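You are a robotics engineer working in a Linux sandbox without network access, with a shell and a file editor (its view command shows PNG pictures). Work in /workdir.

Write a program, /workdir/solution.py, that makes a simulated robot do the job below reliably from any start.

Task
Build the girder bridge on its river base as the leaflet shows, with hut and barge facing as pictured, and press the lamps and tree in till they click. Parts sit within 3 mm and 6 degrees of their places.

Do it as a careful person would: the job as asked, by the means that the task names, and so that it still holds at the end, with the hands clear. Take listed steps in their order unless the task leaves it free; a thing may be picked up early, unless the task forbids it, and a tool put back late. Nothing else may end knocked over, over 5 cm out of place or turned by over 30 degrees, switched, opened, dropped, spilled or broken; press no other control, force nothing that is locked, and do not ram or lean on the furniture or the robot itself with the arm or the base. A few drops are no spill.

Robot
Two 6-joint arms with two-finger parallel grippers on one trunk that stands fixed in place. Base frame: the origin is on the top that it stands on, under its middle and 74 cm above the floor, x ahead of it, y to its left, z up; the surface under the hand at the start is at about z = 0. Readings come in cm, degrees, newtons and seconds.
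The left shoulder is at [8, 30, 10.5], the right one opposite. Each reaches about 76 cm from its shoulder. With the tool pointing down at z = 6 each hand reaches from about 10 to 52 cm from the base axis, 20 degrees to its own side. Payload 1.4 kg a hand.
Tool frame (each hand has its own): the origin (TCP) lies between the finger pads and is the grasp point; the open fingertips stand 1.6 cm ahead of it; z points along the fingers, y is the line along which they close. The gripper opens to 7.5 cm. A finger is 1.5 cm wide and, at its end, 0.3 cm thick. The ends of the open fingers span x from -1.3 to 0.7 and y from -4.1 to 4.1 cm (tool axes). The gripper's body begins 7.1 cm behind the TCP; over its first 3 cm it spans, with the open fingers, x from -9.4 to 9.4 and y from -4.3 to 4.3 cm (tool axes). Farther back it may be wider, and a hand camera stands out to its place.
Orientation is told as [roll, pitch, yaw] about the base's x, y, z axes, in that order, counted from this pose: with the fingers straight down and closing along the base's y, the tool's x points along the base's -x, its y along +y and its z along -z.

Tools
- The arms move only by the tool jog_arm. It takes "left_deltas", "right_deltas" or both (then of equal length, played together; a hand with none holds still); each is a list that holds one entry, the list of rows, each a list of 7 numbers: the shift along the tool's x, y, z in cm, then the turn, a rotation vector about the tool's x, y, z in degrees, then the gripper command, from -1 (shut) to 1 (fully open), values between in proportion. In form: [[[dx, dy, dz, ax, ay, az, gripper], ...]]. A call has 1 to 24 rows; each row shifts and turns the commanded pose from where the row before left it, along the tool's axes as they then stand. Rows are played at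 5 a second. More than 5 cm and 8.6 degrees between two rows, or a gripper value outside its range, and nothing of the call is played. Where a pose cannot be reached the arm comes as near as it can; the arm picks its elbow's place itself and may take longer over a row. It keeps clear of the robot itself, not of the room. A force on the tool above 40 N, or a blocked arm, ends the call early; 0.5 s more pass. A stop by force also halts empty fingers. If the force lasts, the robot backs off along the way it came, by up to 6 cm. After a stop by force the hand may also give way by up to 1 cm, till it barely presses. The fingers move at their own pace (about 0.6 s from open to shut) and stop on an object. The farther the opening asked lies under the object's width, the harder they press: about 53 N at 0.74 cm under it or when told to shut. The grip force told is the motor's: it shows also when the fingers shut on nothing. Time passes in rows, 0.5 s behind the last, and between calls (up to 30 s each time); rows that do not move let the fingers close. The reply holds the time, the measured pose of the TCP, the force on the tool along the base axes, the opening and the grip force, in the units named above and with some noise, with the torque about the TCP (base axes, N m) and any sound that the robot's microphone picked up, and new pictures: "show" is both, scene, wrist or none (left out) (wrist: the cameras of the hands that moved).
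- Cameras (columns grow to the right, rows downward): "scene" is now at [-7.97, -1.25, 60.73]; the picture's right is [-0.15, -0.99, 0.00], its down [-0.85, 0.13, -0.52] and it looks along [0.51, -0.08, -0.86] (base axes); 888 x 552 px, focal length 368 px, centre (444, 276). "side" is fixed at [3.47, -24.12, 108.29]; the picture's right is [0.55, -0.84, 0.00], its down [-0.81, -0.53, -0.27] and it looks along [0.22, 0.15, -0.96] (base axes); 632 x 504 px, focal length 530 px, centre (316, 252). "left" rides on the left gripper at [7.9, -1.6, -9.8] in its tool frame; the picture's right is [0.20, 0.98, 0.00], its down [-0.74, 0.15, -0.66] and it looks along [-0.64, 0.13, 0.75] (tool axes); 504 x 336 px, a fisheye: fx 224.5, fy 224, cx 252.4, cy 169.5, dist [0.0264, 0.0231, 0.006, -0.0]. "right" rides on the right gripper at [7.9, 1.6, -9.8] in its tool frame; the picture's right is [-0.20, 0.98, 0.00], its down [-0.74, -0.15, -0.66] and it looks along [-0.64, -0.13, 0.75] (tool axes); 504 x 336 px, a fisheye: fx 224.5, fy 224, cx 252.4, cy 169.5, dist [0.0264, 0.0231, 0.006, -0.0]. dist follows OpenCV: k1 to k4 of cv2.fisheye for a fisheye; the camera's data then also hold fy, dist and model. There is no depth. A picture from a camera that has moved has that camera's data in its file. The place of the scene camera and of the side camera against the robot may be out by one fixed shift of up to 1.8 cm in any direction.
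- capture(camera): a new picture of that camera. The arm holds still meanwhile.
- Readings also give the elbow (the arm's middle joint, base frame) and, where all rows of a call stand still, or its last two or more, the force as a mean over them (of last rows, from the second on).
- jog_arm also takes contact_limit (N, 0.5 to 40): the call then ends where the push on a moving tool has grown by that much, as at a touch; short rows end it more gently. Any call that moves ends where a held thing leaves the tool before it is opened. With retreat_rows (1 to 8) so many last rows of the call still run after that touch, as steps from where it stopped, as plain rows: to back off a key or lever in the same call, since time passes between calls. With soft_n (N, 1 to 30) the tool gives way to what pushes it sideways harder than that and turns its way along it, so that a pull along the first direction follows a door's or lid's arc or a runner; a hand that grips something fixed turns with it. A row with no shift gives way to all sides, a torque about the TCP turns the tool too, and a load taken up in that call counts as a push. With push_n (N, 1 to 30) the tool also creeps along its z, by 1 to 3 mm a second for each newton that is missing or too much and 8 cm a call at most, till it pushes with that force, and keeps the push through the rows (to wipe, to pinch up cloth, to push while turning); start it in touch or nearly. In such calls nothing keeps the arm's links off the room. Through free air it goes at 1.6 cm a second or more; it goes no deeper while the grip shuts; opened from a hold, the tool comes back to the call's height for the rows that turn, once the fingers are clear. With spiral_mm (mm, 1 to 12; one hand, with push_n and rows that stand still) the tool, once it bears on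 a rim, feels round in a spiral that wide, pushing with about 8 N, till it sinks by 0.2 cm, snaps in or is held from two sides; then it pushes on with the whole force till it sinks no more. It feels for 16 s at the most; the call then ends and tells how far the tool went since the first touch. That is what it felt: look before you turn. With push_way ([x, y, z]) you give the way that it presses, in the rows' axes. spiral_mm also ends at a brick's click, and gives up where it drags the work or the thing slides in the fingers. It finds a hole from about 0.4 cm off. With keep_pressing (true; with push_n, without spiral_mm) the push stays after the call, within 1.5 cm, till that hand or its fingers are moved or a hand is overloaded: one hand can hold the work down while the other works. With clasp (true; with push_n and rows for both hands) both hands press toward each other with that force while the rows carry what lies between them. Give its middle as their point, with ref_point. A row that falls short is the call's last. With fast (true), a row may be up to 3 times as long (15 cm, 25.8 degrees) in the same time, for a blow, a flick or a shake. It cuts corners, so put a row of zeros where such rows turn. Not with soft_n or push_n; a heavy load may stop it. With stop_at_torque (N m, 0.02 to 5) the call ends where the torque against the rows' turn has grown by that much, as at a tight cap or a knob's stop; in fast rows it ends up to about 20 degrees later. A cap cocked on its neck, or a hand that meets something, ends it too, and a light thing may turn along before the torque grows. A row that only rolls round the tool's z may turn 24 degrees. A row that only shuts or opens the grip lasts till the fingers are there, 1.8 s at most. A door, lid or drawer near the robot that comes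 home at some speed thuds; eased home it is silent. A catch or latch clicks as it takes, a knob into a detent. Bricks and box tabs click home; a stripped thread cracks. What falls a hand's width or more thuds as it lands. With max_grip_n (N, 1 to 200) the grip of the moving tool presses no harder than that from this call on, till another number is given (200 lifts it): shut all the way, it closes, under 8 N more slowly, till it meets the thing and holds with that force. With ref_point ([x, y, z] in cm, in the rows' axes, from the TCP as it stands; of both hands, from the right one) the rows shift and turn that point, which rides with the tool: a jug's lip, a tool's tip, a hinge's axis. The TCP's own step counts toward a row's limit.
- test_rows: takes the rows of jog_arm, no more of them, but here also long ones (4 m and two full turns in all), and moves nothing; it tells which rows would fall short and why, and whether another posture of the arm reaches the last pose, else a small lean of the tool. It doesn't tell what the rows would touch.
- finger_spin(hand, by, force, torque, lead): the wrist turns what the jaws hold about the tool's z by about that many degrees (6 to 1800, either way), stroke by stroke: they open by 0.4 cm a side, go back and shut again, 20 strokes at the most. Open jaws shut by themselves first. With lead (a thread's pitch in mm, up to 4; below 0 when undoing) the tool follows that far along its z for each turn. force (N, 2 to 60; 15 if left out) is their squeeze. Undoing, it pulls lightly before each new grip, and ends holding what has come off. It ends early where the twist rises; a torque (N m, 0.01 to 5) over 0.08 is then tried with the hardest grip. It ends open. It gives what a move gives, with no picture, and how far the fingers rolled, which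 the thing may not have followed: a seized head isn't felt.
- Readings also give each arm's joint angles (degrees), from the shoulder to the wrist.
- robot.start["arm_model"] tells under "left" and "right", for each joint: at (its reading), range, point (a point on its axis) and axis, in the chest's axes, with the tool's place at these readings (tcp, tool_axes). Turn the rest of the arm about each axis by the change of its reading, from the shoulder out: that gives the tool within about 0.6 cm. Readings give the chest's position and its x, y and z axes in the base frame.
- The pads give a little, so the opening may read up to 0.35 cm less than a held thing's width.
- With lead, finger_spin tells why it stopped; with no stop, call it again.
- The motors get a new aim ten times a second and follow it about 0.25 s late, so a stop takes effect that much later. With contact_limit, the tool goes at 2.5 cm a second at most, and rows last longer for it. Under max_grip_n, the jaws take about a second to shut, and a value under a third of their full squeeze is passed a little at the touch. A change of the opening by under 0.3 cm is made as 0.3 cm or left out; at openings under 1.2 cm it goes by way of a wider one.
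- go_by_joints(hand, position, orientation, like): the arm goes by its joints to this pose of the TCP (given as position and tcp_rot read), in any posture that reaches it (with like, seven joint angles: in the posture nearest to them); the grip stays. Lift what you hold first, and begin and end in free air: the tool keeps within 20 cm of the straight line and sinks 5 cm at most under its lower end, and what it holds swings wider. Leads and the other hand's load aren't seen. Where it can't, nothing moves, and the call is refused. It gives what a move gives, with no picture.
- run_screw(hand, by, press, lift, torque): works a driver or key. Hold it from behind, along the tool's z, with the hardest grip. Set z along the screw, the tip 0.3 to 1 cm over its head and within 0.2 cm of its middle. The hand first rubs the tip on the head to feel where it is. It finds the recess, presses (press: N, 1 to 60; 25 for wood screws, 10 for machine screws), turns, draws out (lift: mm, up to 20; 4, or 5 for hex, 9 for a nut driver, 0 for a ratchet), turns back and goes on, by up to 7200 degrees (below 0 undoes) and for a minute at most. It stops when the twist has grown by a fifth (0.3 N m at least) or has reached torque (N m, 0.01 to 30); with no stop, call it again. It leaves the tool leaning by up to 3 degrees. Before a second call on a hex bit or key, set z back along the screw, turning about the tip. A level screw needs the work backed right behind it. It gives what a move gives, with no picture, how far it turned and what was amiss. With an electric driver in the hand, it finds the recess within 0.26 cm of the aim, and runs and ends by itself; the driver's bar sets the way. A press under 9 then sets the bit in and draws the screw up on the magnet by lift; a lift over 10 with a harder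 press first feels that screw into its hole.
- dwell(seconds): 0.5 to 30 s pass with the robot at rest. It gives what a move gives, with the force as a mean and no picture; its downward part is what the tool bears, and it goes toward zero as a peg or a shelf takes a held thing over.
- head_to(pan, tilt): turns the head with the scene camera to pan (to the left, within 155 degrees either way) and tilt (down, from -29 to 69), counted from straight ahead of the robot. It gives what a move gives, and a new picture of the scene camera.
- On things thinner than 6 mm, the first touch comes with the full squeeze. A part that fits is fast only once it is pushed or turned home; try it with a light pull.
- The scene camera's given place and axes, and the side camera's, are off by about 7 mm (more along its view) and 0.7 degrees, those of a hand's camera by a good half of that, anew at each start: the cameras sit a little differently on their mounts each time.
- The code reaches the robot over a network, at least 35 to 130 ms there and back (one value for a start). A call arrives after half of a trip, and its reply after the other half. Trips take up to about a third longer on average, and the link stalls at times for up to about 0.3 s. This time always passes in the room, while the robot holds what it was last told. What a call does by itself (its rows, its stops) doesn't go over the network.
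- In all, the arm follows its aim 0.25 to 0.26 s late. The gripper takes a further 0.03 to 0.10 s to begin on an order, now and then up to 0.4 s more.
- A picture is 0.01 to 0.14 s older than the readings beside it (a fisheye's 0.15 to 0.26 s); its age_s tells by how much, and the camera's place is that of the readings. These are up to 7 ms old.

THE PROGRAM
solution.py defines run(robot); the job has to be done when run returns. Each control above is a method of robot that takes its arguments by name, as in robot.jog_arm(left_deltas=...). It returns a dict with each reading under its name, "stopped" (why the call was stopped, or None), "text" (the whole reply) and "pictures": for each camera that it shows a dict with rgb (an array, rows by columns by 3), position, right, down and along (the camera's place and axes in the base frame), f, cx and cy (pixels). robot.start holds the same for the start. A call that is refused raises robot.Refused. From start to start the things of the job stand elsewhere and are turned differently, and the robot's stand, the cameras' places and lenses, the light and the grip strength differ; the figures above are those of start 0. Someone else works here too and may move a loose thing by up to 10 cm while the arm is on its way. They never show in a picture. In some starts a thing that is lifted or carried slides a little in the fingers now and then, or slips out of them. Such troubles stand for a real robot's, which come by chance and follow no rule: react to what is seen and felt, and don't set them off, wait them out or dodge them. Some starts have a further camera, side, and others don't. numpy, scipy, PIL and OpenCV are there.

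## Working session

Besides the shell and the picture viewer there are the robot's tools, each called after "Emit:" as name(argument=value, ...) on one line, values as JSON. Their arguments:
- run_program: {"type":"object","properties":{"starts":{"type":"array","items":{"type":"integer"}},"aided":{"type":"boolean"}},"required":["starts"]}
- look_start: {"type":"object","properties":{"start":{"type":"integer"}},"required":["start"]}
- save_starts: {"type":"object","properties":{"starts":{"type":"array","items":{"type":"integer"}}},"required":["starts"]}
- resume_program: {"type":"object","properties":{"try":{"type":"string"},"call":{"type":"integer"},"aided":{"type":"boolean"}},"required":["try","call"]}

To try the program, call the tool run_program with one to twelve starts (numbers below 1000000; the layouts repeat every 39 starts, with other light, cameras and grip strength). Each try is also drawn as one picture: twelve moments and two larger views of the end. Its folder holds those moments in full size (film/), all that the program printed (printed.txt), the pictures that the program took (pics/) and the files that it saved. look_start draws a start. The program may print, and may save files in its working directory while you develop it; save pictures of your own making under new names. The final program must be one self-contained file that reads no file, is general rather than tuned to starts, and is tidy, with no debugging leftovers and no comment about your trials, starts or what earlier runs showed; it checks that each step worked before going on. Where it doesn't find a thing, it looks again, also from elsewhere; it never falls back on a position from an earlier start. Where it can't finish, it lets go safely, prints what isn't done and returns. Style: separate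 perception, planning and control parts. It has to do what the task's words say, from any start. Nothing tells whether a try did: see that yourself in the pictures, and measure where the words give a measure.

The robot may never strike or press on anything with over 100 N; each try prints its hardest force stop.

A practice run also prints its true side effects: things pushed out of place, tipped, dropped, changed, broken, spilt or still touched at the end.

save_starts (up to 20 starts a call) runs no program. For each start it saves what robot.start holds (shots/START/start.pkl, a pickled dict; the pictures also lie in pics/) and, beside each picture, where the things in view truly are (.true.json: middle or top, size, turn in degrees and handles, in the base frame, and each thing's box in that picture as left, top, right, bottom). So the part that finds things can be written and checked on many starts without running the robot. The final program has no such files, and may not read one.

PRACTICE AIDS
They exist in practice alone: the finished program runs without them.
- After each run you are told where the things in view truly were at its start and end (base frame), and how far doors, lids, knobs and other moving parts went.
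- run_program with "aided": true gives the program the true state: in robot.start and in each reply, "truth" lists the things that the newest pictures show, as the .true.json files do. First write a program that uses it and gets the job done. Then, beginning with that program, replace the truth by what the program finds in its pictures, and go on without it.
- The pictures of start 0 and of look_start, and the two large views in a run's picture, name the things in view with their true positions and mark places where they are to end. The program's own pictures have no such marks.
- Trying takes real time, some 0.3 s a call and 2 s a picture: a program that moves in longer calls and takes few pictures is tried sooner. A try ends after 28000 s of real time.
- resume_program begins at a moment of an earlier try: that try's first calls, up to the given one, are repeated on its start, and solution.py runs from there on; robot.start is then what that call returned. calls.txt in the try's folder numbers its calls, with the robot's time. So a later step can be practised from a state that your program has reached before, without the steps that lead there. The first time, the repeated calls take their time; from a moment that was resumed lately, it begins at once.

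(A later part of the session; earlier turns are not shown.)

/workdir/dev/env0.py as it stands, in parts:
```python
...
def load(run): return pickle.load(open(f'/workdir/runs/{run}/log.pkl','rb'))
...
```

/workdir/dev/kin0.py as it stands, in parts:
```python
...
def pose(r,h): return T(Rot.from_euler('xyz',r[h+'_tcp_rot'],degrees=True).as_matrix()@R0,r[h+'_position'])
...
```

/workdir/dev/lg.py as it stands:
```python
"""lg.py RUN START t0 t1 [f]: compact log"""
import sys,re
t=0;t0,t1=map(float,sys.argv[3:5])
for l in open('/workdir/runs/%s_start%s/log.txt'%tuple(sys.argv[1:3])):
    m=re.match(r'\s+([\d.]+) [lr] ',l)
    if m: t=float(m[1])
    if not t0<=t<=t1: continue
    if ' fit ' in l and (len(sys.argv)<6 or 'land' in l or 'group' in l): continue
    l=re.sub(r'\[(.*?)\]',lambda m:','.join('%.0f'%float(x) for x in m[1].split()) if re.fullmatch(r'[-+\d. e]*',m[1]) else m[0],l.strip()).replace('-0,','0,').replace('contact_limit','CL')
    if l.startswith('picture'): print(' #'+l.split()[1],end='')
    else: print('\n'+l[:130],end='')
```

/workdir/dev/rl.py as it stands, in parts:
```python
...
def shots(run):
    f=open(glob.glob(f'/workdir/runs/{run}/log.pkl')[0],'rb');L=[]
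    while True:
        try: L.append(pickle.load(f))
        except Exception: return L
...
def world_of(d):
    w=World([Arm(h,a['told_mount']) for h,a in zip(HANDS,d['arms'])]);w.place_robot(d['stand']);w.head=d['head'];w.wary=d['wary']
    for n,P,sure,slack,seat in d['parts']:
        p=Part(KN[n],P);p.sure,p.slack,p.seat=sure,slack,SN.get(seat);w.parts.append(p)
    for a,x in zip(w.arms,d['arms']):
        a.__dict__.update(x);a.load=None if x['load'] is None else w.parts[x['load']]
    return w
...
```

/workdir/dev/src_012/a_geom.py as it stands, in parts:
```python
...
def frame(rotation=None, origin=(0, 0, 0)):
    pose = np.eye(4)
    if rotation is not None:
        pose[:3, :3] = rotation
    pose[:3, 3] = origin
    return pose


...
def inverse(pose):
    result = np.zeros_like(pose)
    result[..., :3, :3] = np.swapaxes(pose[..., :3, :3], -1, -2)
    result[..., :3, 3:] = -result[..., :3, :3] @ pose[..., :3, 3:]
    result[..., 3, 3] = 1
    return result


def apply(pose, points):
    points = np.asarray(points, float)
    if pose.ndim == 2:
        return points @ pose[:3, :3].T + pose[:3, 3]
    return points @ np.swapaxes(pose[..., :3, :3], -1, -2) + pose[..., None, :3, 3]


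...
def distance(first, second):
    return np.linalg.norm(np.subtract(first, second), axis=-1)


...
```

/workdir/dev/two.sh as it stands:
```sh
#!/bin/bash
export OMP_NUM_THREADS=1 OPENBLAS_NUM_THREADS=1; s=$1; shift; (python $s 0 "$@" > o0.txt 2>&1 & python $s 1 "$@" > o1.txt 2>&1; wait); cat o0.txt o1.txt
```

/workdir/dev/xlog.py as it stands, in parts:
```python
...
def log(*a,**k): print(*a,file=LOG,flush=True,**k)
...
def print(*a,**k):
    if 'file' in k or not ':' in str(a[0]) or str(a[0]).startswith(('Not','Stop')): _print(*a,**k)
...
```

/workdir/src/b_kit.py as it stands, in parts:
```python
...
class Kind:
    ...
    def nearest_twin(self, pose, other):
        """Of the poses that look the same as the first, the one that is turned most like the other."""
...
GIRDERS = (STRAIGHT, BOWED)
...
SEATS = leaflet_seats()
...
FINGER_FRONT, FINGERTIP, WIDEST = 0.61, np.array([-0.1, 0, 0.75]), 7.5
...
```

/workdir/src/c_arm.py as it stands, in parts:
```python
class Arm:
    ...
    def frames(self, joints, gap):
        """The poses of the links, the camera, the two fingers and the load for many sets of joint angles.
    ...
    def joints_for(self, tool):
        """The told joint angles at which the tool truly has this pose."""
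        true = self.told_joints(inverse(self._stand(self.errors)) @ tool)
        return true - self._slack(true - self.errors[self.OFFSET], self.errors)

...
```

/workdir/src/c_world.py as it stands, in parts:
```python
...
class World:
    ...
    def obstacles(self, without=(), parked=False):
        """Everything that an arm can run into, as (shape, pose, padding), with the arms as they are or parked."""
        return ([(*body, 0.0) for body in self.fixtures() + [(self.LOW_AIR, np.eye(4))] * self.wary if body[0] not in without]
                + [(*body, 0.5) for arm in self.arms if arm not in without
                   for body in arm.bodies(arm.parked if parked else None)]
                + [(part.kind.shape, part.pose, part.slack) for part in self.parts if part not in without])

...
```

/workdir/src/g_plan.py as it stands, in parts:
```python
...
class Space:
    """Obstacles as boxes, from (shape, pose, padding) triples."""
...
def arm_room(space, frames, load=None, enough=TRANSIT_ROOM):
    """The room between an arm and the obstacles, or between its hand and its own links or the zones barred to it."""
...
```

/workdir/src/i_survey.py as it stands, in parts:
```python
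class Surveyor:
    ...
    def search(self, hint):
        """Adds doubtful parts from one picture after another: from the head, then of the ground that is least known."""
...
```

```bash
cd /workdir/dev; python lg.py 017 176 2176 2240 f | cut -c1-120 | tail -42; python rl.py 17_176:672,674,676,677,678,679,680,682,685
```

```text
fit barge q0.33 n223/0.33 -2,0,2,2,0,0
fit barge q0.33 n223/0.33 -2,0,2,2,0,-0
fit barge q0.33 n224/0.33 -2,0,2,2,0,-0
fit barge q0.33 n223/0.33 -2,0,2,2,0,0
fit barge q0.33 n223/0.33 -2,0,2,2,0,-0
fit barge q0.52 n189/0.53 -2,2,1,9,0,1
fit barge q0.52 n189/0.53 -2,2,1,9,0,1
fit barge q0.52 n189/0.53 -2,2,1,9,0,1
fit barge q0.52 n189/0.53 -2,2,1,9,0,1
2202.7 l 20 fast miss 1,-1,1 F 3,0,2 gap 2.15
2209.5 l 27 fast miss -1,1,1 F -4,4,-6 gap 2.11
2213.9 l 17 fast miss 0,0,1 F -4,4,-2 gap 2.11 #673
fit barge q0.54 n187/0.56 0,0,0,1,0,-1
2216.1 l 4 miss 3,0,5 F 0,-2,11 gap 2.11 #674
fit barge q0.54 n187/0.56 0,0,0,1,0,-1
misfit 4,17,18 3,-3,18 1,0,-0
2218.2 l 4 miss 2,-4,5 F 0,-2,17 gap 2.11 #675
fit barge q0.54 n188/0.56 0,0,0,0,0,-1
misfit 4,17,19 4,0,18 1,-1,-0
2220.2 l 3 miss 2,2,4 F -3,0,21 gap 2.11 #676
fit barge q0.54 n187/0.56 0,0,0,0,0,-1
misfit 4,13,14 3,3,14 1,1,0
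2222.5 l 5 miss -1,2,0 F -3,1,22 gap 2.11 #677
fit barge q0.54 n187/0.56 0,0,0,0,0,-1
misfit 3,12,13 0,3,12 0,1,-0
2225.1 l 6 miss -1,0,1 F -2,0,24 gap 2.11 #678
fit barge q0.54 n188/0.55 0,0,0,0,0,-1
misfit 1,12,12 0,1,12 0,0,0
2227.6 l 6 miss 1,0,6 F -3,0,32 gap 2.11 #679
fit barge q0.53 n176/0.54 0,0,0,0,0,-1
misfit 2,5,5 2,1,5 1,0,0
2230.0 l 5 CL miss 0,-1,-7 F -5,2,20 gap 2.11
2231.8 l 4 miss -1,0,1 F -2,1,22 gap 2.11 #680
fit barge q0.54 n189/0.56 0,0,0,0,0,-1
misfit 1,13,13 -1,0,13 -1,0,-0
2234.1 l 4 miss -1,-1,1 F -3,2,22 gap 2.11 #681
fit barge q0.54 n188/0.55 0,0,0,0,0,-1
misfit 1,12,13 0,-1,13 0,0,-0
2236.6 l 6 miss 2,-1,5 F -3,0,31 gap 2.11 #682
fit barge q0.54 n190/0.56 0,0,0,-1,1,-1
misfit 3,4,4 3,1,4 1,0,0
2239.2 l 5 CL miss 0,-1,-7 F -3,0,20 gap 2.11
```

View /workdir/v/a.png

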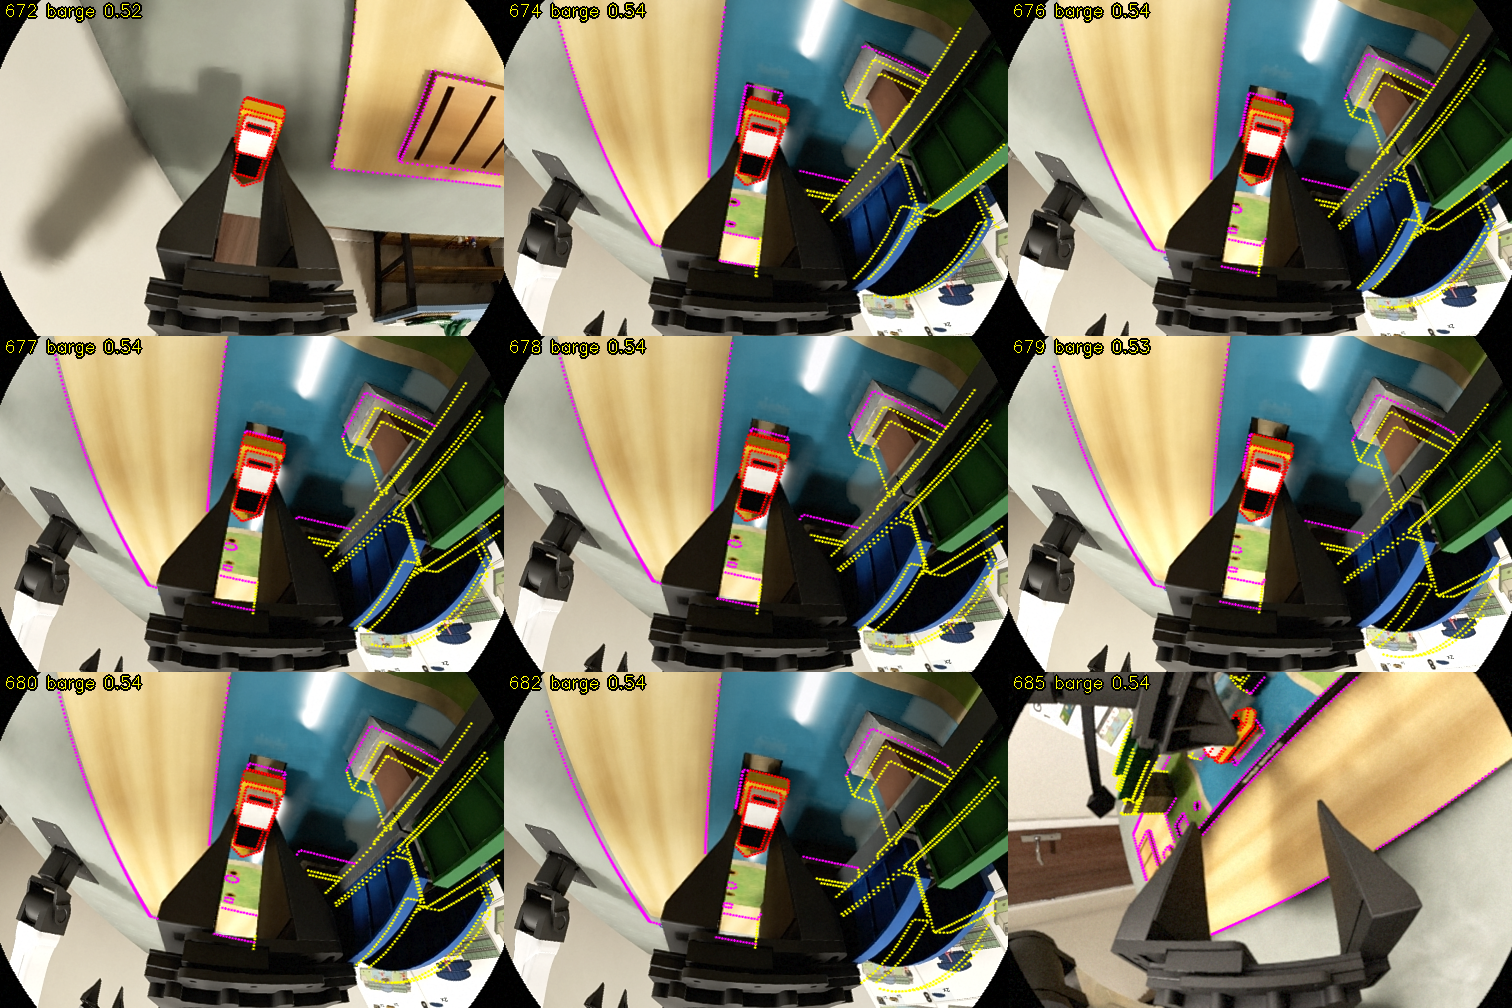

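```bash
cd /workdir/dev; python lg.py 017 176 2176 2201 f | cut -c1-120 | head -24; cat > t98.py <<'E'
from rl import *
np.set_printoptions(precision=1,suppress=True,linewidth=200)
for d in sorted(glob.glob('/workdir/runs/01[567]_start*')):
    L=shots(d.split('/')[-1]);prev=None
    for i,e in enumerate(L):
        W=e['world'];a=next((a for a in W['arms'] if a['load'] is not None and W['parts'][a['load']][0]=='barge'),None)
        if a and prev is None: first=i
        if prev is not None and not a:
            g=inverse(hs[min(2,len(hs)-1)]);print(d[-12:],first,'tip',apply(g,FINGERTIP).round(2).tolist(),'y',np.degrees(np.arcsin(np.clip(g[:3,1],-1,1))),'z',g[:3,2],'gap',prev['gap'])
        hs=(hs+[a['hold']] if prev is not None else [a['hold']]) if a else [];prev=a
E
python t98.py; python rl.py 17_176:670z,671z,672zp,673zp
```

```text
2182.0 l 21 fast miss 0,0,-1 F 2,0,3 gap 1.59
2186.6 l 18 fast miss 1,0,2 F -6,0,-1 gap 1.59
2187.8 l 0 miss  F -5,0,-1 gap 4.81 #670
fit barge q0.61 n180/0.61 -2,-1,-1,0,-1,-0
fit barge q0.61 n179/0.61 -2,-1,-1,0,-1,0
2190.3 l 6 miss -3,0,0 F 1,0,1 gap 4.81 #671
fit barge q0.55 n198/0.55 -2,0,0,0,0,-0
fit barge q0.55 n198/0.55 -2,0,0,0,0,-0
2191.8 l 1 miss 1,0,0 F -5,0,-1 gap 4.81
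2193.0 l 0 miss  F 1,0,1 gap 2.15
2196.0 l 10 CL miss 1,0,0 F -6,0,-2 gap 2.15 #672
fit barge q0.37 n187/0.38 -1,1,0,5,-1,1
fit barge q0.43 n187/0.44 -1,1,1,6,0,1
fit barge q0.42 n189/0.42 -1,1,1,6,0,1
fit barge q0.41 n189/0.41 -1,1,1,5,0,1
fit barge q0.43 n187/0.43 -2,1,1,6,0,1
fit barge q0.33 n223/0.33 -2,0,2,2,0,0
fit barge q0.33 n223/0.33 -2,0,2,2,0,-0
fit barge q0.33 n224/0.33 -2,0,2,2,0,-0
fit barge q0.33 n223/0.33 -2,0,2,2,0,0
fit barge q0.33 n223/0.33 -2,0,2,2,0,-0
fit barge q0.52 n189/0.53 -2,2,1,9,0,1
fit barge q0.52 n189/0.53 -2,2,1,9,0,1
015_start157 178 tip [-0.02, -0.02, 2.12] y [  0.1 -89.7  -0.3] z [-0.8  0.  -0.6] gap 2.07
015_start157 183 tip [-0.12, -0.04, 2.04] y [ -0.6 -88.9  -0.9] z [-0.2  0.  -1. ] gap 2.09
015_start160 256 tip [-1.8, -0.35, 3.17] y [-89.1  -0.5   0.8] z [-0.   0.5 -0.8] gap 1.48
015_start164 192 tip [-2.04, 0.03, 1.86] y [ 0.6 89.1 -0.6] z [ 0.3 -0.  -0.9] gap 2.11
015_start168 197 tip [-1.82, -0.0, 3.13] y [-89.9   0.1   0.1] z [-0.   0.5 -0.9] gap 1.48
015_start171 217 tip [-2.02, 0.06, 1.79] y [  0.2 -89.3   0.7] z [-0.5 -0.  -0.9] gap 2.11
015_start171 222 tip [-0.01, 0.0, 2.03] y [  0.1 -89.5  -0.5] z [-0.2  0.  -1. ] gap 2.08
015_start172 187 tip [-1.79, -0.02, 3.49] y [-0.8 89.2  0.2] z [ 0.7  0.  -0.8] gap 1.48
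015_start175 222 tip [-2.19, -0.01, 2.98] y [  0.5 -89.4  -0.4] z [-0.8 -0.  -0.6] gap 1.48
015_start175 227 tip [0.06, -0.01, 2.14] y [ -0.2 -89.2  -0.8] z [-0.  0. -1.] gap 2.11
015_start179 184 tip [0.04, -0.05, 1.96] y [  0.5 -89.4   0.3] z [-0.6 -0.  -0.8] gap 2.09
015_start179 189 tip [0.09, -0.04, 1.94] y [ -0.5 -89.5   0.2] z [-0. -0. -1.] gap 2.09
015_start182 174 tip [0.04, -0.03, 2.05] y [-0.5 89.   0.9] z [ 0.2  0.  -1. ] gap 2.08
015_start189 179 tip [0.03, -0.03, 1.76] y [  0.7 -89.1   0.5] z [-0.4 -0.  -0.9] gap 2.11
015_start190 191 tip [-1.74, -0.01, 3.09] y [-89.7   0.3   0. ] z [ 0.   0.5 -0.9] gap 1.48
016_start176 218 tip [-0.06, 0.06, 2.0] y [ 0.3 86.5 -3.5] z [ 0.2 -0.1 -1. ] gap 2.11
016_start176 237 tip [-0.07, -0.05, 2.04] y [  0. -90.  -0.] z [-0.2  0.  -1. ] gap 2.07
016_start185 167 tip [-1.65, -0.02, 3.39] y [-0.5 89.2 -0.6] z [ 0.6 -0.  -0.8] gap 1.47
016_start185 214 tip [0.17, 0.04, 2.0] y [-0.8 89.1 -0.4] z [ 0. -0. -1.] gap 2.09
016_start187 193 tip [0.06, -0.0, 2.07] y [-0.2 89.7  0.3] z [ 0.5  0.  -0.9] gap 2.05
016_start192 230 tip [-0.08, 0.09, 2.19] y [  0.   79.5 -10.5] z [-0.  -0.2 -1. ] gap 2.13
016_start192 236 tip [-0.16, 0.02, 2.16] y [ -0.1 -89.3  -0.7] z [-0.2  0.  -1. ] gap 2.09
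016_start192 248 tip [-1.8, 0.28, 3.16] y [-89.2  -0.1  -0.8] z [ 0.   0.6 -0.8] gap 1.48
016_start193 186 tip [-2.31, 0.11, 2.04] y [ 0.6 82.3 -7.6] z [ 0.2 -0.1 -1. ] gap 2.14
016_start193 192 tip [0.09, 0.01, 1.97] y [ -0.1 -89.6  -0.4] z [-0.2  0.  -1. ] gap 2.08
016_start194 222 tip [0.13, -0.03, 1.99] y [-0.7 88.6  1.2] z [ 0.2  0.  -1. ] gap 2.11
016_start200 186 tip [-1.84, 0.01, 1.52] y [ 1.5 88.4 -0.3] z [ 0.8 -0.  -0.6] gap 2.09
016_start200 191 tip [-0.02, 0.02, 1.92] y [-0.4 88.9  1. ] z [-0.  0. -1.] gap 2.09
016_start209 208 tip [-1.82, 0.12, 3.23] y [-89.7   0.    0.3] z [-0.   0.6 -0.8] gap 1.46
016_start213 184 tip [-1.78, 0.09, 3.15] y [89.6  0.1  0.3] z [ 0.   0.5 -0.9] gap 1.49
016_start228 178 tip [-2.01, -0.06, 1.97] y [ -0.3 -86.7  -3.3] z [-0.3  0.1 -0.9] gap 2.1
016_start230 452 tip [-1.74, 0.04, 3.18] y [89.6  0.2  0.4] z [ 0.  -0.5 -0.9] gap 1.47
016_start230 457 tip [0.06, -0.05, 2.05] y [ -0.3 -89.    0.9] z [-0.2 -0.  -1. ] gap 2.08
017_start176 672 tip [0.15, 0.08, 2.0] y [ 0.3 83.6 -6.4] z [ 0.2 -0.1 -1. ] gap 2.07
017_start176 749 tip [0.09, -0.01, 2.02] y [ -0.2 -89.4  -0.6] z [-0.2  0.  -1. ] gap 2.07
017_start188 228 tip [-0.03, 0.03, 2.02] y [  0.9 -88.9   0.5] z [-0.5 -0.  -0.9] gap 2.05
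017_start188 233 tip [0.01, -0.03, 1.94] y [  0.2 -89.8  -0.1] z [-0.2  0.  -1. ] gap 2.09
017_start230 205 tip [-1.75, -0.05, 3.14] y [89.2  0.8 -0. ] z [ 0.  -0.5 -0.9] gap 1.47
017_start230 210 tip [-0.07, -0.08, 2.05] y [  0.  -89.6  -0.4] z [-0.2  0.  -1. ] gap 2.08
```

View /workdir/v/a.png

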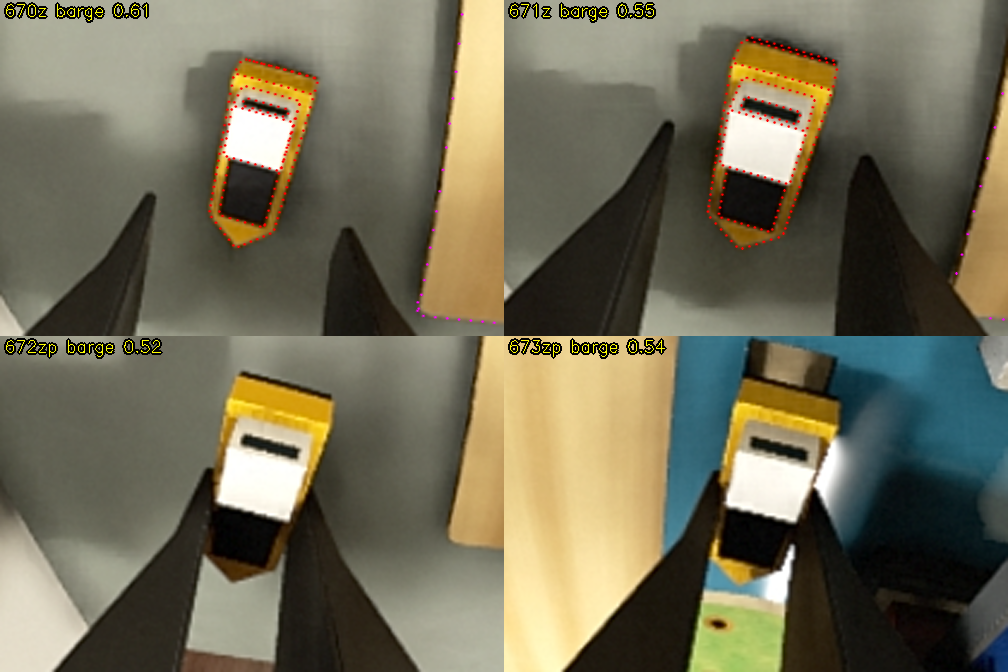

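```bash
cd /workdir; sed -n '/^class Transfer/,/^def free_places/p' src/g_plan.py; grep -c UNSEATED runs/017_*/log.txt; cd dev; cat > t99.py <<'E'
"""room of the hand at the seat with the measured hold; forces while lining up"""
from rl import *
import re
R=[]
for d in sorted(glob.glob('/workdir/runs/01[567]_start*'))[int(sys.argv[1])::2]:
    L=shots(d.split('/')[-1]);prev=None
    for i,e in enumerate(L):
        w=world_of(e['world']);cur=None
        for h in w.arms:
            if not h.load: continue
            for s in SEATS:
                if s.kind is h.load.kind and distance(s.pose[:2,3],h.load.pose[:2,3])<1.5:
                    cur=s
                    if prev is s: continue
                    T=s.kind.nearest_twin(s.pose,h.load.pose)
                    if s.kind in GIRDERS: T=frame(h.load.pose[:3,:3],T[:3,3])
                    j=h.joints_for(T@inverse(h.hold))
                    R.append((round(float(arm_room(Space(w.obstacles([h,h.load],parked=True)),h.frames(np.nan_to_num(j)[None],h.gap))[0]),2),d[-12:-9]+'/'+d[-3:],i,s.name[-8:]))
        prev=cur
print(len(R),sorted(R)[:9])
F=[]
for d in sorted(glob.glob('/workdir/runs/01[56]_start*'))[int(sys.argv[1])::2]:
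    for l in open(d+'/log.txt'):
        if l.startswith('PLAN'): n=l[5:22]
        if m:=re.search(r' F \[(.*?)\]',l): f=np.array(m[1].split(),float)
        if (m:=re.match(r'  misfit \[(.*?)\]',l)) and float(m[1].split()[1])>10.5: F.append((round(np.linalg.norm(f)),int(f[2]),d[-3:],n))
print(len(F),np.percentile([f[0] for f in F],[50,90,97]),sorted(F)[::-1][:14])
E
./two.sh t99.py
```

```text
class Transfer:
    """Finds the cheapest chain of stances that brings a part to one of the goal poses.

    The graph has a node for each stop (a pose in which the part rests) and for each hold (an arm with a grasp).
    Stops link the holds that work there, and holds of different arms are linked by hand-overs in the air.
    Links are first priced by the arm's posture alone and examined only when the cheapest route uses them.
    """

    HANDOVER, PASSING_SPARE, BATCH = 7.0, 2.0, 32

    def __init__(self, world, part, goals, stopovers=(), skew=False, handovers=False, shunned=()):
        self.world, self.part, self.goals = world, part, list(range(1, len(goals) + 1))
        self.spaces = {arm: Space(world.obstacles([arm, part], parked=True)) for arm in world.arms}
        self.itself = Space([(part.kind.shape, np.eye(4), 0.0)])
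        self.grasps, self.widths, self.grasp_costs = grasps_of(part.kind)
        holder = world.holder(part)
        if holder:
            self.grasps = np.concatenate([self.grasps, [inverse(holder.hold)]])
            self.widths, self.grasp_costs = np.append(self.widths, holder.gap + 0.2), np.append(self.grasp_costs, 0)
        self.count, self.twins = len(self.grasps), part.kind.symmetries[::6 if part.kind.round else 1]
        self.stops = [Stop(part.kind, part.pose, skew=skew), *goals, *stopovers]
        for stop in self.stops:
            stop.costs = np.hstack([self._estimate(stop, arm, shunned) for arm in world.arms])
            stop.examined = np.zeros(stop.costs.shape, bool)
        if holder:
            self.stops[0].costs[:], self.stops[0].examined[:] = np.inf, True
            self.stops[0].costs[0, (world.arms.index(holder) + 1) * self.count - 1] = 0.1
        self.passes, self.meetings = self._estimate_passes() if handovers else np.zeros((0, 0, 1)), {}
        self.cost, self.chain = self._solve()

    def _estimate(self, stop, arm, shunned):
        corners = apply(self.grasps, np.vstack([lattice((-9.5, 0), (-4.3, 4.3), [-7]), arm.mount[:3, 3]]))
        variant, grasp = np.nonzero((corners @ stop.rests[:, 2, :3].T + stop.rests[:, 2, 3]).min(axis=1).T > 0.3)
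        tools = stop.tools(variant, self.grasps[grasp])
        costs = np.full((len(stop.rests), self.count), np.inf, np.float32)
        costs[variant, grasp] = posture_costs(arm, tools) + 0.7 * self.grasp_costs[grasp] + stop.extra[variant]
        for tool in (tool for other_arm, tool in shunned if other_arm is arm):
            apart = angle_between(tools, tool) / (35 * DEG) + np.linalg.norm((tools - tool)[:, :3, 3], axis=1) / 4
            costs[variant, grasp] += 4 * np.maximum(1 - apart, 0)
        return costs

    def _estimate_passes(self):
        """A cost for each grasp of the left hand with each grasp of the right hand on each twin of the part."""
        tips, palms = np.moveaxis(apply(self.twins @ self.grasps[:, None], [FINGERTIP, (0, 0, -9)]), 2, 0)
        apart = distance(palms[:, None, :1], palms)
        likely = ((apart > 16) & (distance(tips[:, None, :1], tips) > 1.5)
                  & (distance(palms[:, None, :1], tips) > 9.2) & (distance(tips[:, None, :1], palms) > 9.2))
        return np.where(likely, self.HANDOVER + 0.1 * np.abs(apart - 20), np.inf)

    def _solve(self):
        first_hold = len(self.stops)
        links = np.array([stop.costs.min(axis=0) for stop in self.stops])
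        for _ in range(120):
            passes = self.passes.min(axis=2)
            (stops, holds), (left, right) = np.nonzero(np.isfinite(links)), np.nonzero(np.isfinite(passes))
            ends = np.append(stops, first_hold + left), first_hold + np.append(holds, self.count + right)
            graph = csr_array((np.append(links[stops, holds], passes[left, right]), ends),
                              shape=(first_hold + 2 * self.count,) * 2)
            route, remaining = cheapest_route(graph, self.goals)
            if route is None:
                break
            spent, chain, sound, untried = dijkstra(graph, False, 0), [], True, []
            for a, b in itertools.pairwise(route):
                number, hold = min(a, b), max(a, b) - first_hold
                if number >= first_hold:
                    pair = number - first_hold, hold - self.count
                    link = *pair, self.passes[pair].argmin()
                    untried += [link] * (link not in self.meetings)
                    chain += self.meetings.get(link, [])[::1 if a < b else -1]
                    continue
                stop = self.stops[number]
                link = stop.costs[:, hold].argmin(), hold
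                if not stop.examined[link]:
                    further_costs = np.minimum(spent[number] + remaining, remaining[number] + spent)
                    self._examine_stop(stop, further_costs[first_hold:])
                    links[number], sound = stop.costs.min(axis=0), False
                chain.append(stop.stances.get(link))
            if sound and not untried:
                return remaining[0], chain
            if sound:
                self._examine_pass(*untried[0])
        return np.inf, None

    def _examine_stop(self, stop, further_costs):
        """Examines the most promising stances at a stop: the grip, the lift and the open hand's way back."""
        promise = np.where(stop.examined, np.inf, stop.costs + further_costs)
        best = np.argsort(promise, axis=None)[:min(self.BATCH, np.isfinite(promise).sum())]
        all_variants, all_holds = np.unravel_index(best, promise.shape)
        stop.examined[all_variants, all_holds] = True
        for side in np.unique(all_holds // self.count):
            arm, chosen = self.world.arms[side], all_holds // self.count == side
            variants, holds = all_variants[chosen], all_holds[chosen]
            grasps, widths = self.grasps[holds % self.count], self.widths[holds % self.count]
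            tools, gaps = stop.tools(variants, grasps), np.minimum(widths + stop.spares[variants], WIDEST)
            room = self._room(arm, tools, gaps, np.tile(self.part.kind.lift * UP, (len(holds), 1)), (0, 0.5, 1))
            aways, away_room = self._ways_back(arm, tools, gaps, stop.rests[variants], room > 0.03)
            extra = 2 * (1 - room) ** 2 + 6 * np.maximum(0.4 - away_room, 0)
            stop.costs[variants, holds] += np.where(np.minimum(room, away_room) > 0.03, extra, np.inf)
            for variant, hold, *details in zip(variants, holds, tools, grasps, widths, gaps, aways):
                stop.stances[variant, hold] = Stance(arm, stop.rests[variant], *details)

    def _ways_back(self, arm, tools, gaps, rests, wanted):
        """The best straight way off the part for each tool pose, backward, upward or between, and its room."""
        aways, room = np.zeros((len(tools), 3)), np.full(len(tools), -1.0)
        beyond = apply(rests, self.part.kind.shape.points) - apply(tools, [FINGERTIP])
        for rise in (0, 0.5, 1):
            cases = np.flatnonzero(wanted & (room < 0.4))
            if len(cases):
                ways = unit(rise * UP - (1 - rise) * tools[cases, :3, 2])
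                ways *= np.clip(np.einsum("npi,ni->np", beyond[cases], ways).max(axis=1) + 1.8, 2.5, 8)[:, None]
                found = self._room(arm, tools[cases], gaps[cases], ways, (0, 0.3, 0.65, 1), rests[cases])
                better = found > room[cases]
                aways[cases[better]], room[cases[better]] = ways[better], found[better]
        return aways, room

    def _room(self, arm, tools, gaps, ways, shares, part_poses=None):
        """The least room of an open hand on straight ways, with the part as an obstacle if its poses are given."""
        moved = np.repeat(tools, len(shares), axis=0)
        moved[:, :3, 3] += (ways[:, None] * np.array(shares)[:, None]).reshape(-1, 3)
        joints = arm.joints_for(moved)
        frames = arm.frames(np.nan_to_num(joints), np.repeat(gaps, len(shares)))
        room = np.where(arm.leeway(joints) > -DEG, arm_room(self.spaces[arm], frames, None, 1.0), -1)
        if part_poses is not None:
            local = np.repeat(inverse(part_poses), len(shares), axis=0)[:, None] @ frames
            room = np.minimum(room, self.itself.clearance(arm_probe(None, False), local, 1.0))
        return room.reshape(len(tools), -1).min(axis=1)

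    def _crowding_costs(self, side, grasp, twins, costs):
        """Raises the costs of passes from one hand's grasp by how near the other hand comes on its way in or out."""
        others, turns = np.nonzero(np.isfinite(costs))
        gaps = np.minimum(self.widths + self.PASSING_SPARE, WIDEST)
        frames = hand_frames(self.world.arms[side], self.grasps[[grasp] * 2], [gaps[grasp], self.widths[grasp]])
        hand = Space([(shape, pose, 0.0) for poses in frames for shape, pose in zip(ARM_SHAPES[5:], poses[5:])])
        for back in (0, 2.5, 5) if len(others) else ():
            tools = twins[turns] @ self.grasps[others] @ shift(z=-back)
            frames = hand_frames(self.world.arms[1 - side], tools, gaps[others])
            room = hand.clearance(arm_probe(None, False), frames, 1.5)
            crowding = np.where(room > 0.45, self.HANDOVER + 3 * (1.5 - room), np.inf)
            costs[others, turns] = np.maximum(costs[others, turns], crowding)

    def _examine_pass(self, left, right, twin):
        """Looks for a pose in the air in which both arms can hold the part, best with their cameras looking down."""
        self._crowding_costs(0, left, self.twins, self.passes[left])
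        self._crowding_costs(1, right, inverse(self.twins), self.passes[:, right])
        estimate, self.passes[left, right, twin] = self.passes[left, right, twin], np.inf
        if not np.isfinite(estimate):
            return
        twins, grasps, widths = self.twins[[0, twin]], self.grasps[[left, right]], self.widths[[left, right]]
        tools = twins @ grasps
        left_palm, right_palm = apply(tools, [(0, 0, -9)])[:, 0]
        yaw, roll, spin = RANDOM.uniform((-110, -135, 0), (110, -45, 360), (4000, 3)).T * DEG
        poses = turn(2, yaw) @ turn(0, roll) @ turn(2, spin) @ upright(unit(left_palm - right_palm))
        poses[:, :3, 3] = RANDOM.uniform((16, -16, 12), (42, 16, 36), (len(poses), 3))
        gazes = [(tool @ arm.mount)[:3, 2] for arm, tool in zip(self.world.arms, tools)]
        merit = -0.02 * (poses[:, 0, 3] + poses[:, 2, 3]) - 0.6 * (poses[:, 2, :3] @ sum(gazes))
        poses = self.world.stand @ poses
        leeway = np.min([arm.leeway(arm.joints_for(poses @ tool)) for arm, tool in zip(self.world.arms, tools)], axis=0)
        merit = np.where(leeway > 6.5 * DEG, merit + np.minimum(leeway / (20 * DEG), 1), -np.inf)
        for number in np.argsort(-merit)[:min(30, np.isfinite(merit).sum())]:
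            holds = zip(self.world.arms, poses[number] @ twins, poses[number] @ tools, grasps, widths)
            stances = [Stance(arm, pose, tool, grasp, width, min(width + self.PASSING_SPARE, WIDEST),
                              -5.5 * tool[:3, 2], True) for arm, pose, tool, grasp, width in holds]
            if self._arms_apart(stances) and all(
                    self._room(s.arm, s.tool[None], [s.gap], s.away[None], (0, 0.3, 0.6, 1), s.rest[None]) > 0.3
                    for s in stances):
                self.passes[left, right, twin] = estimate + max(0, 1 - leeway[number] / (18 * DEG))
                self.meetings[left, right, twin] = stances
                return

    def _arms_apart(self, stances):
        """Whether each arm keeps well away from the room and from the links behind the other's hand."""
        frames = [s.arm.frames(s.arm.joints_for(s.tool)[None], s.gap) for s in stances]
        links = [Space([(shape, pose, 0.0) for shape, pose in zip(LINKS[:5], poses[0])]) for poses in frames]
        return all(other.clearance(arm_probe(), own, 3) > 2.2
                   and arm_room(self.spaces[stance.arm], own, self.part.kind) > 1.9
                   for stance, own, other in zip(stances, frames, links[::-1]))


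def free_places(world, part, count):
runs/017_start176/log.txt:1
runs/017_start188/log.txt:0
runs/017_start194/log.txt:24
runs/017_start230/log.txt:4
288 [(-0.8, '017/194', 198, 't girder'), (-0.6, '016/176', 219, 'barge'), (-0.4, '017/176', 673, 'barge'), (-0.04, '016/176', 279, 'ght lamp'), (-0.03, '015/164', 193, 'barge'), (-0.03, '015/190', 113, 'ght deck'), (0.03, '016/187', 194, 'barge'), (0.04, '015/171', 223, 'barge'), (0.05, '016/176', 237, 'barge')]
556 [2. 5. 7.] [(21, 21, '176', 'barge barge [15.8'), (20, 20, '176', 'barge barge [15.8'), (19, 19, '176', 'barge barge [15.8'), (18, 18, '176', 'barge barge [15.8'), (15, 15, '176', 'barge barge [15.8'), (10, 10, '176', 'barge barge [15.8'), (9, 8, '171', 'right lamp lamp ['), (8, 7, '171', 'right lamp lamp ['), (8, 5, '176', 'barge barge [15.8'), (7, 7, '171', 'right lamp lamp ['), (7, 7, '171', 'right lamp lamp ['), (7, 6, '176', 'front right strai'), (7, 3, '176', 'front right strai'), (7, 2, '209', 'rear left straigh')]
279 [(-0.09, '016/185', 168, 'barge'), (-0.08, '015/189', 180, 'barge'), (-0.04, '015/179', 109, 'ght deck'), (-0.04, '015/179', 190, 'barge'), (-0.02, '015/168', 99, 'ght deck'), (-0.02, '015/179', 93, 'eft deck'), (-0.02, '016/185', 215, 'barge'), (-0.01, '016/213', 146, 't girder'), (-0.0, '016/213', 103, 'ght deck')]
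701 [2. 5. 8.] [(12, 11, '230', 'front right strai'), (11, 10, '230', 'front right strai'), (11, 10, '230', 'front right strai'), (11, 9, '230', 'front right strai'), (10, 9, '230', 'front right strai'), (10, 9, '230', 'front right strai'), (10, 9, '230', 'front right strai'), (10, 9, '230', 'front right strai'), (10, 9, '230', 'front right strai'), (10, 9, '230', 'front right strai'), (10, 9, '230', 'front right strai'), (10, 9, '230', 'front right strai'), (10, 9, '230', 'front right strai'), (10, 9, '230', 'front right strai')]
```

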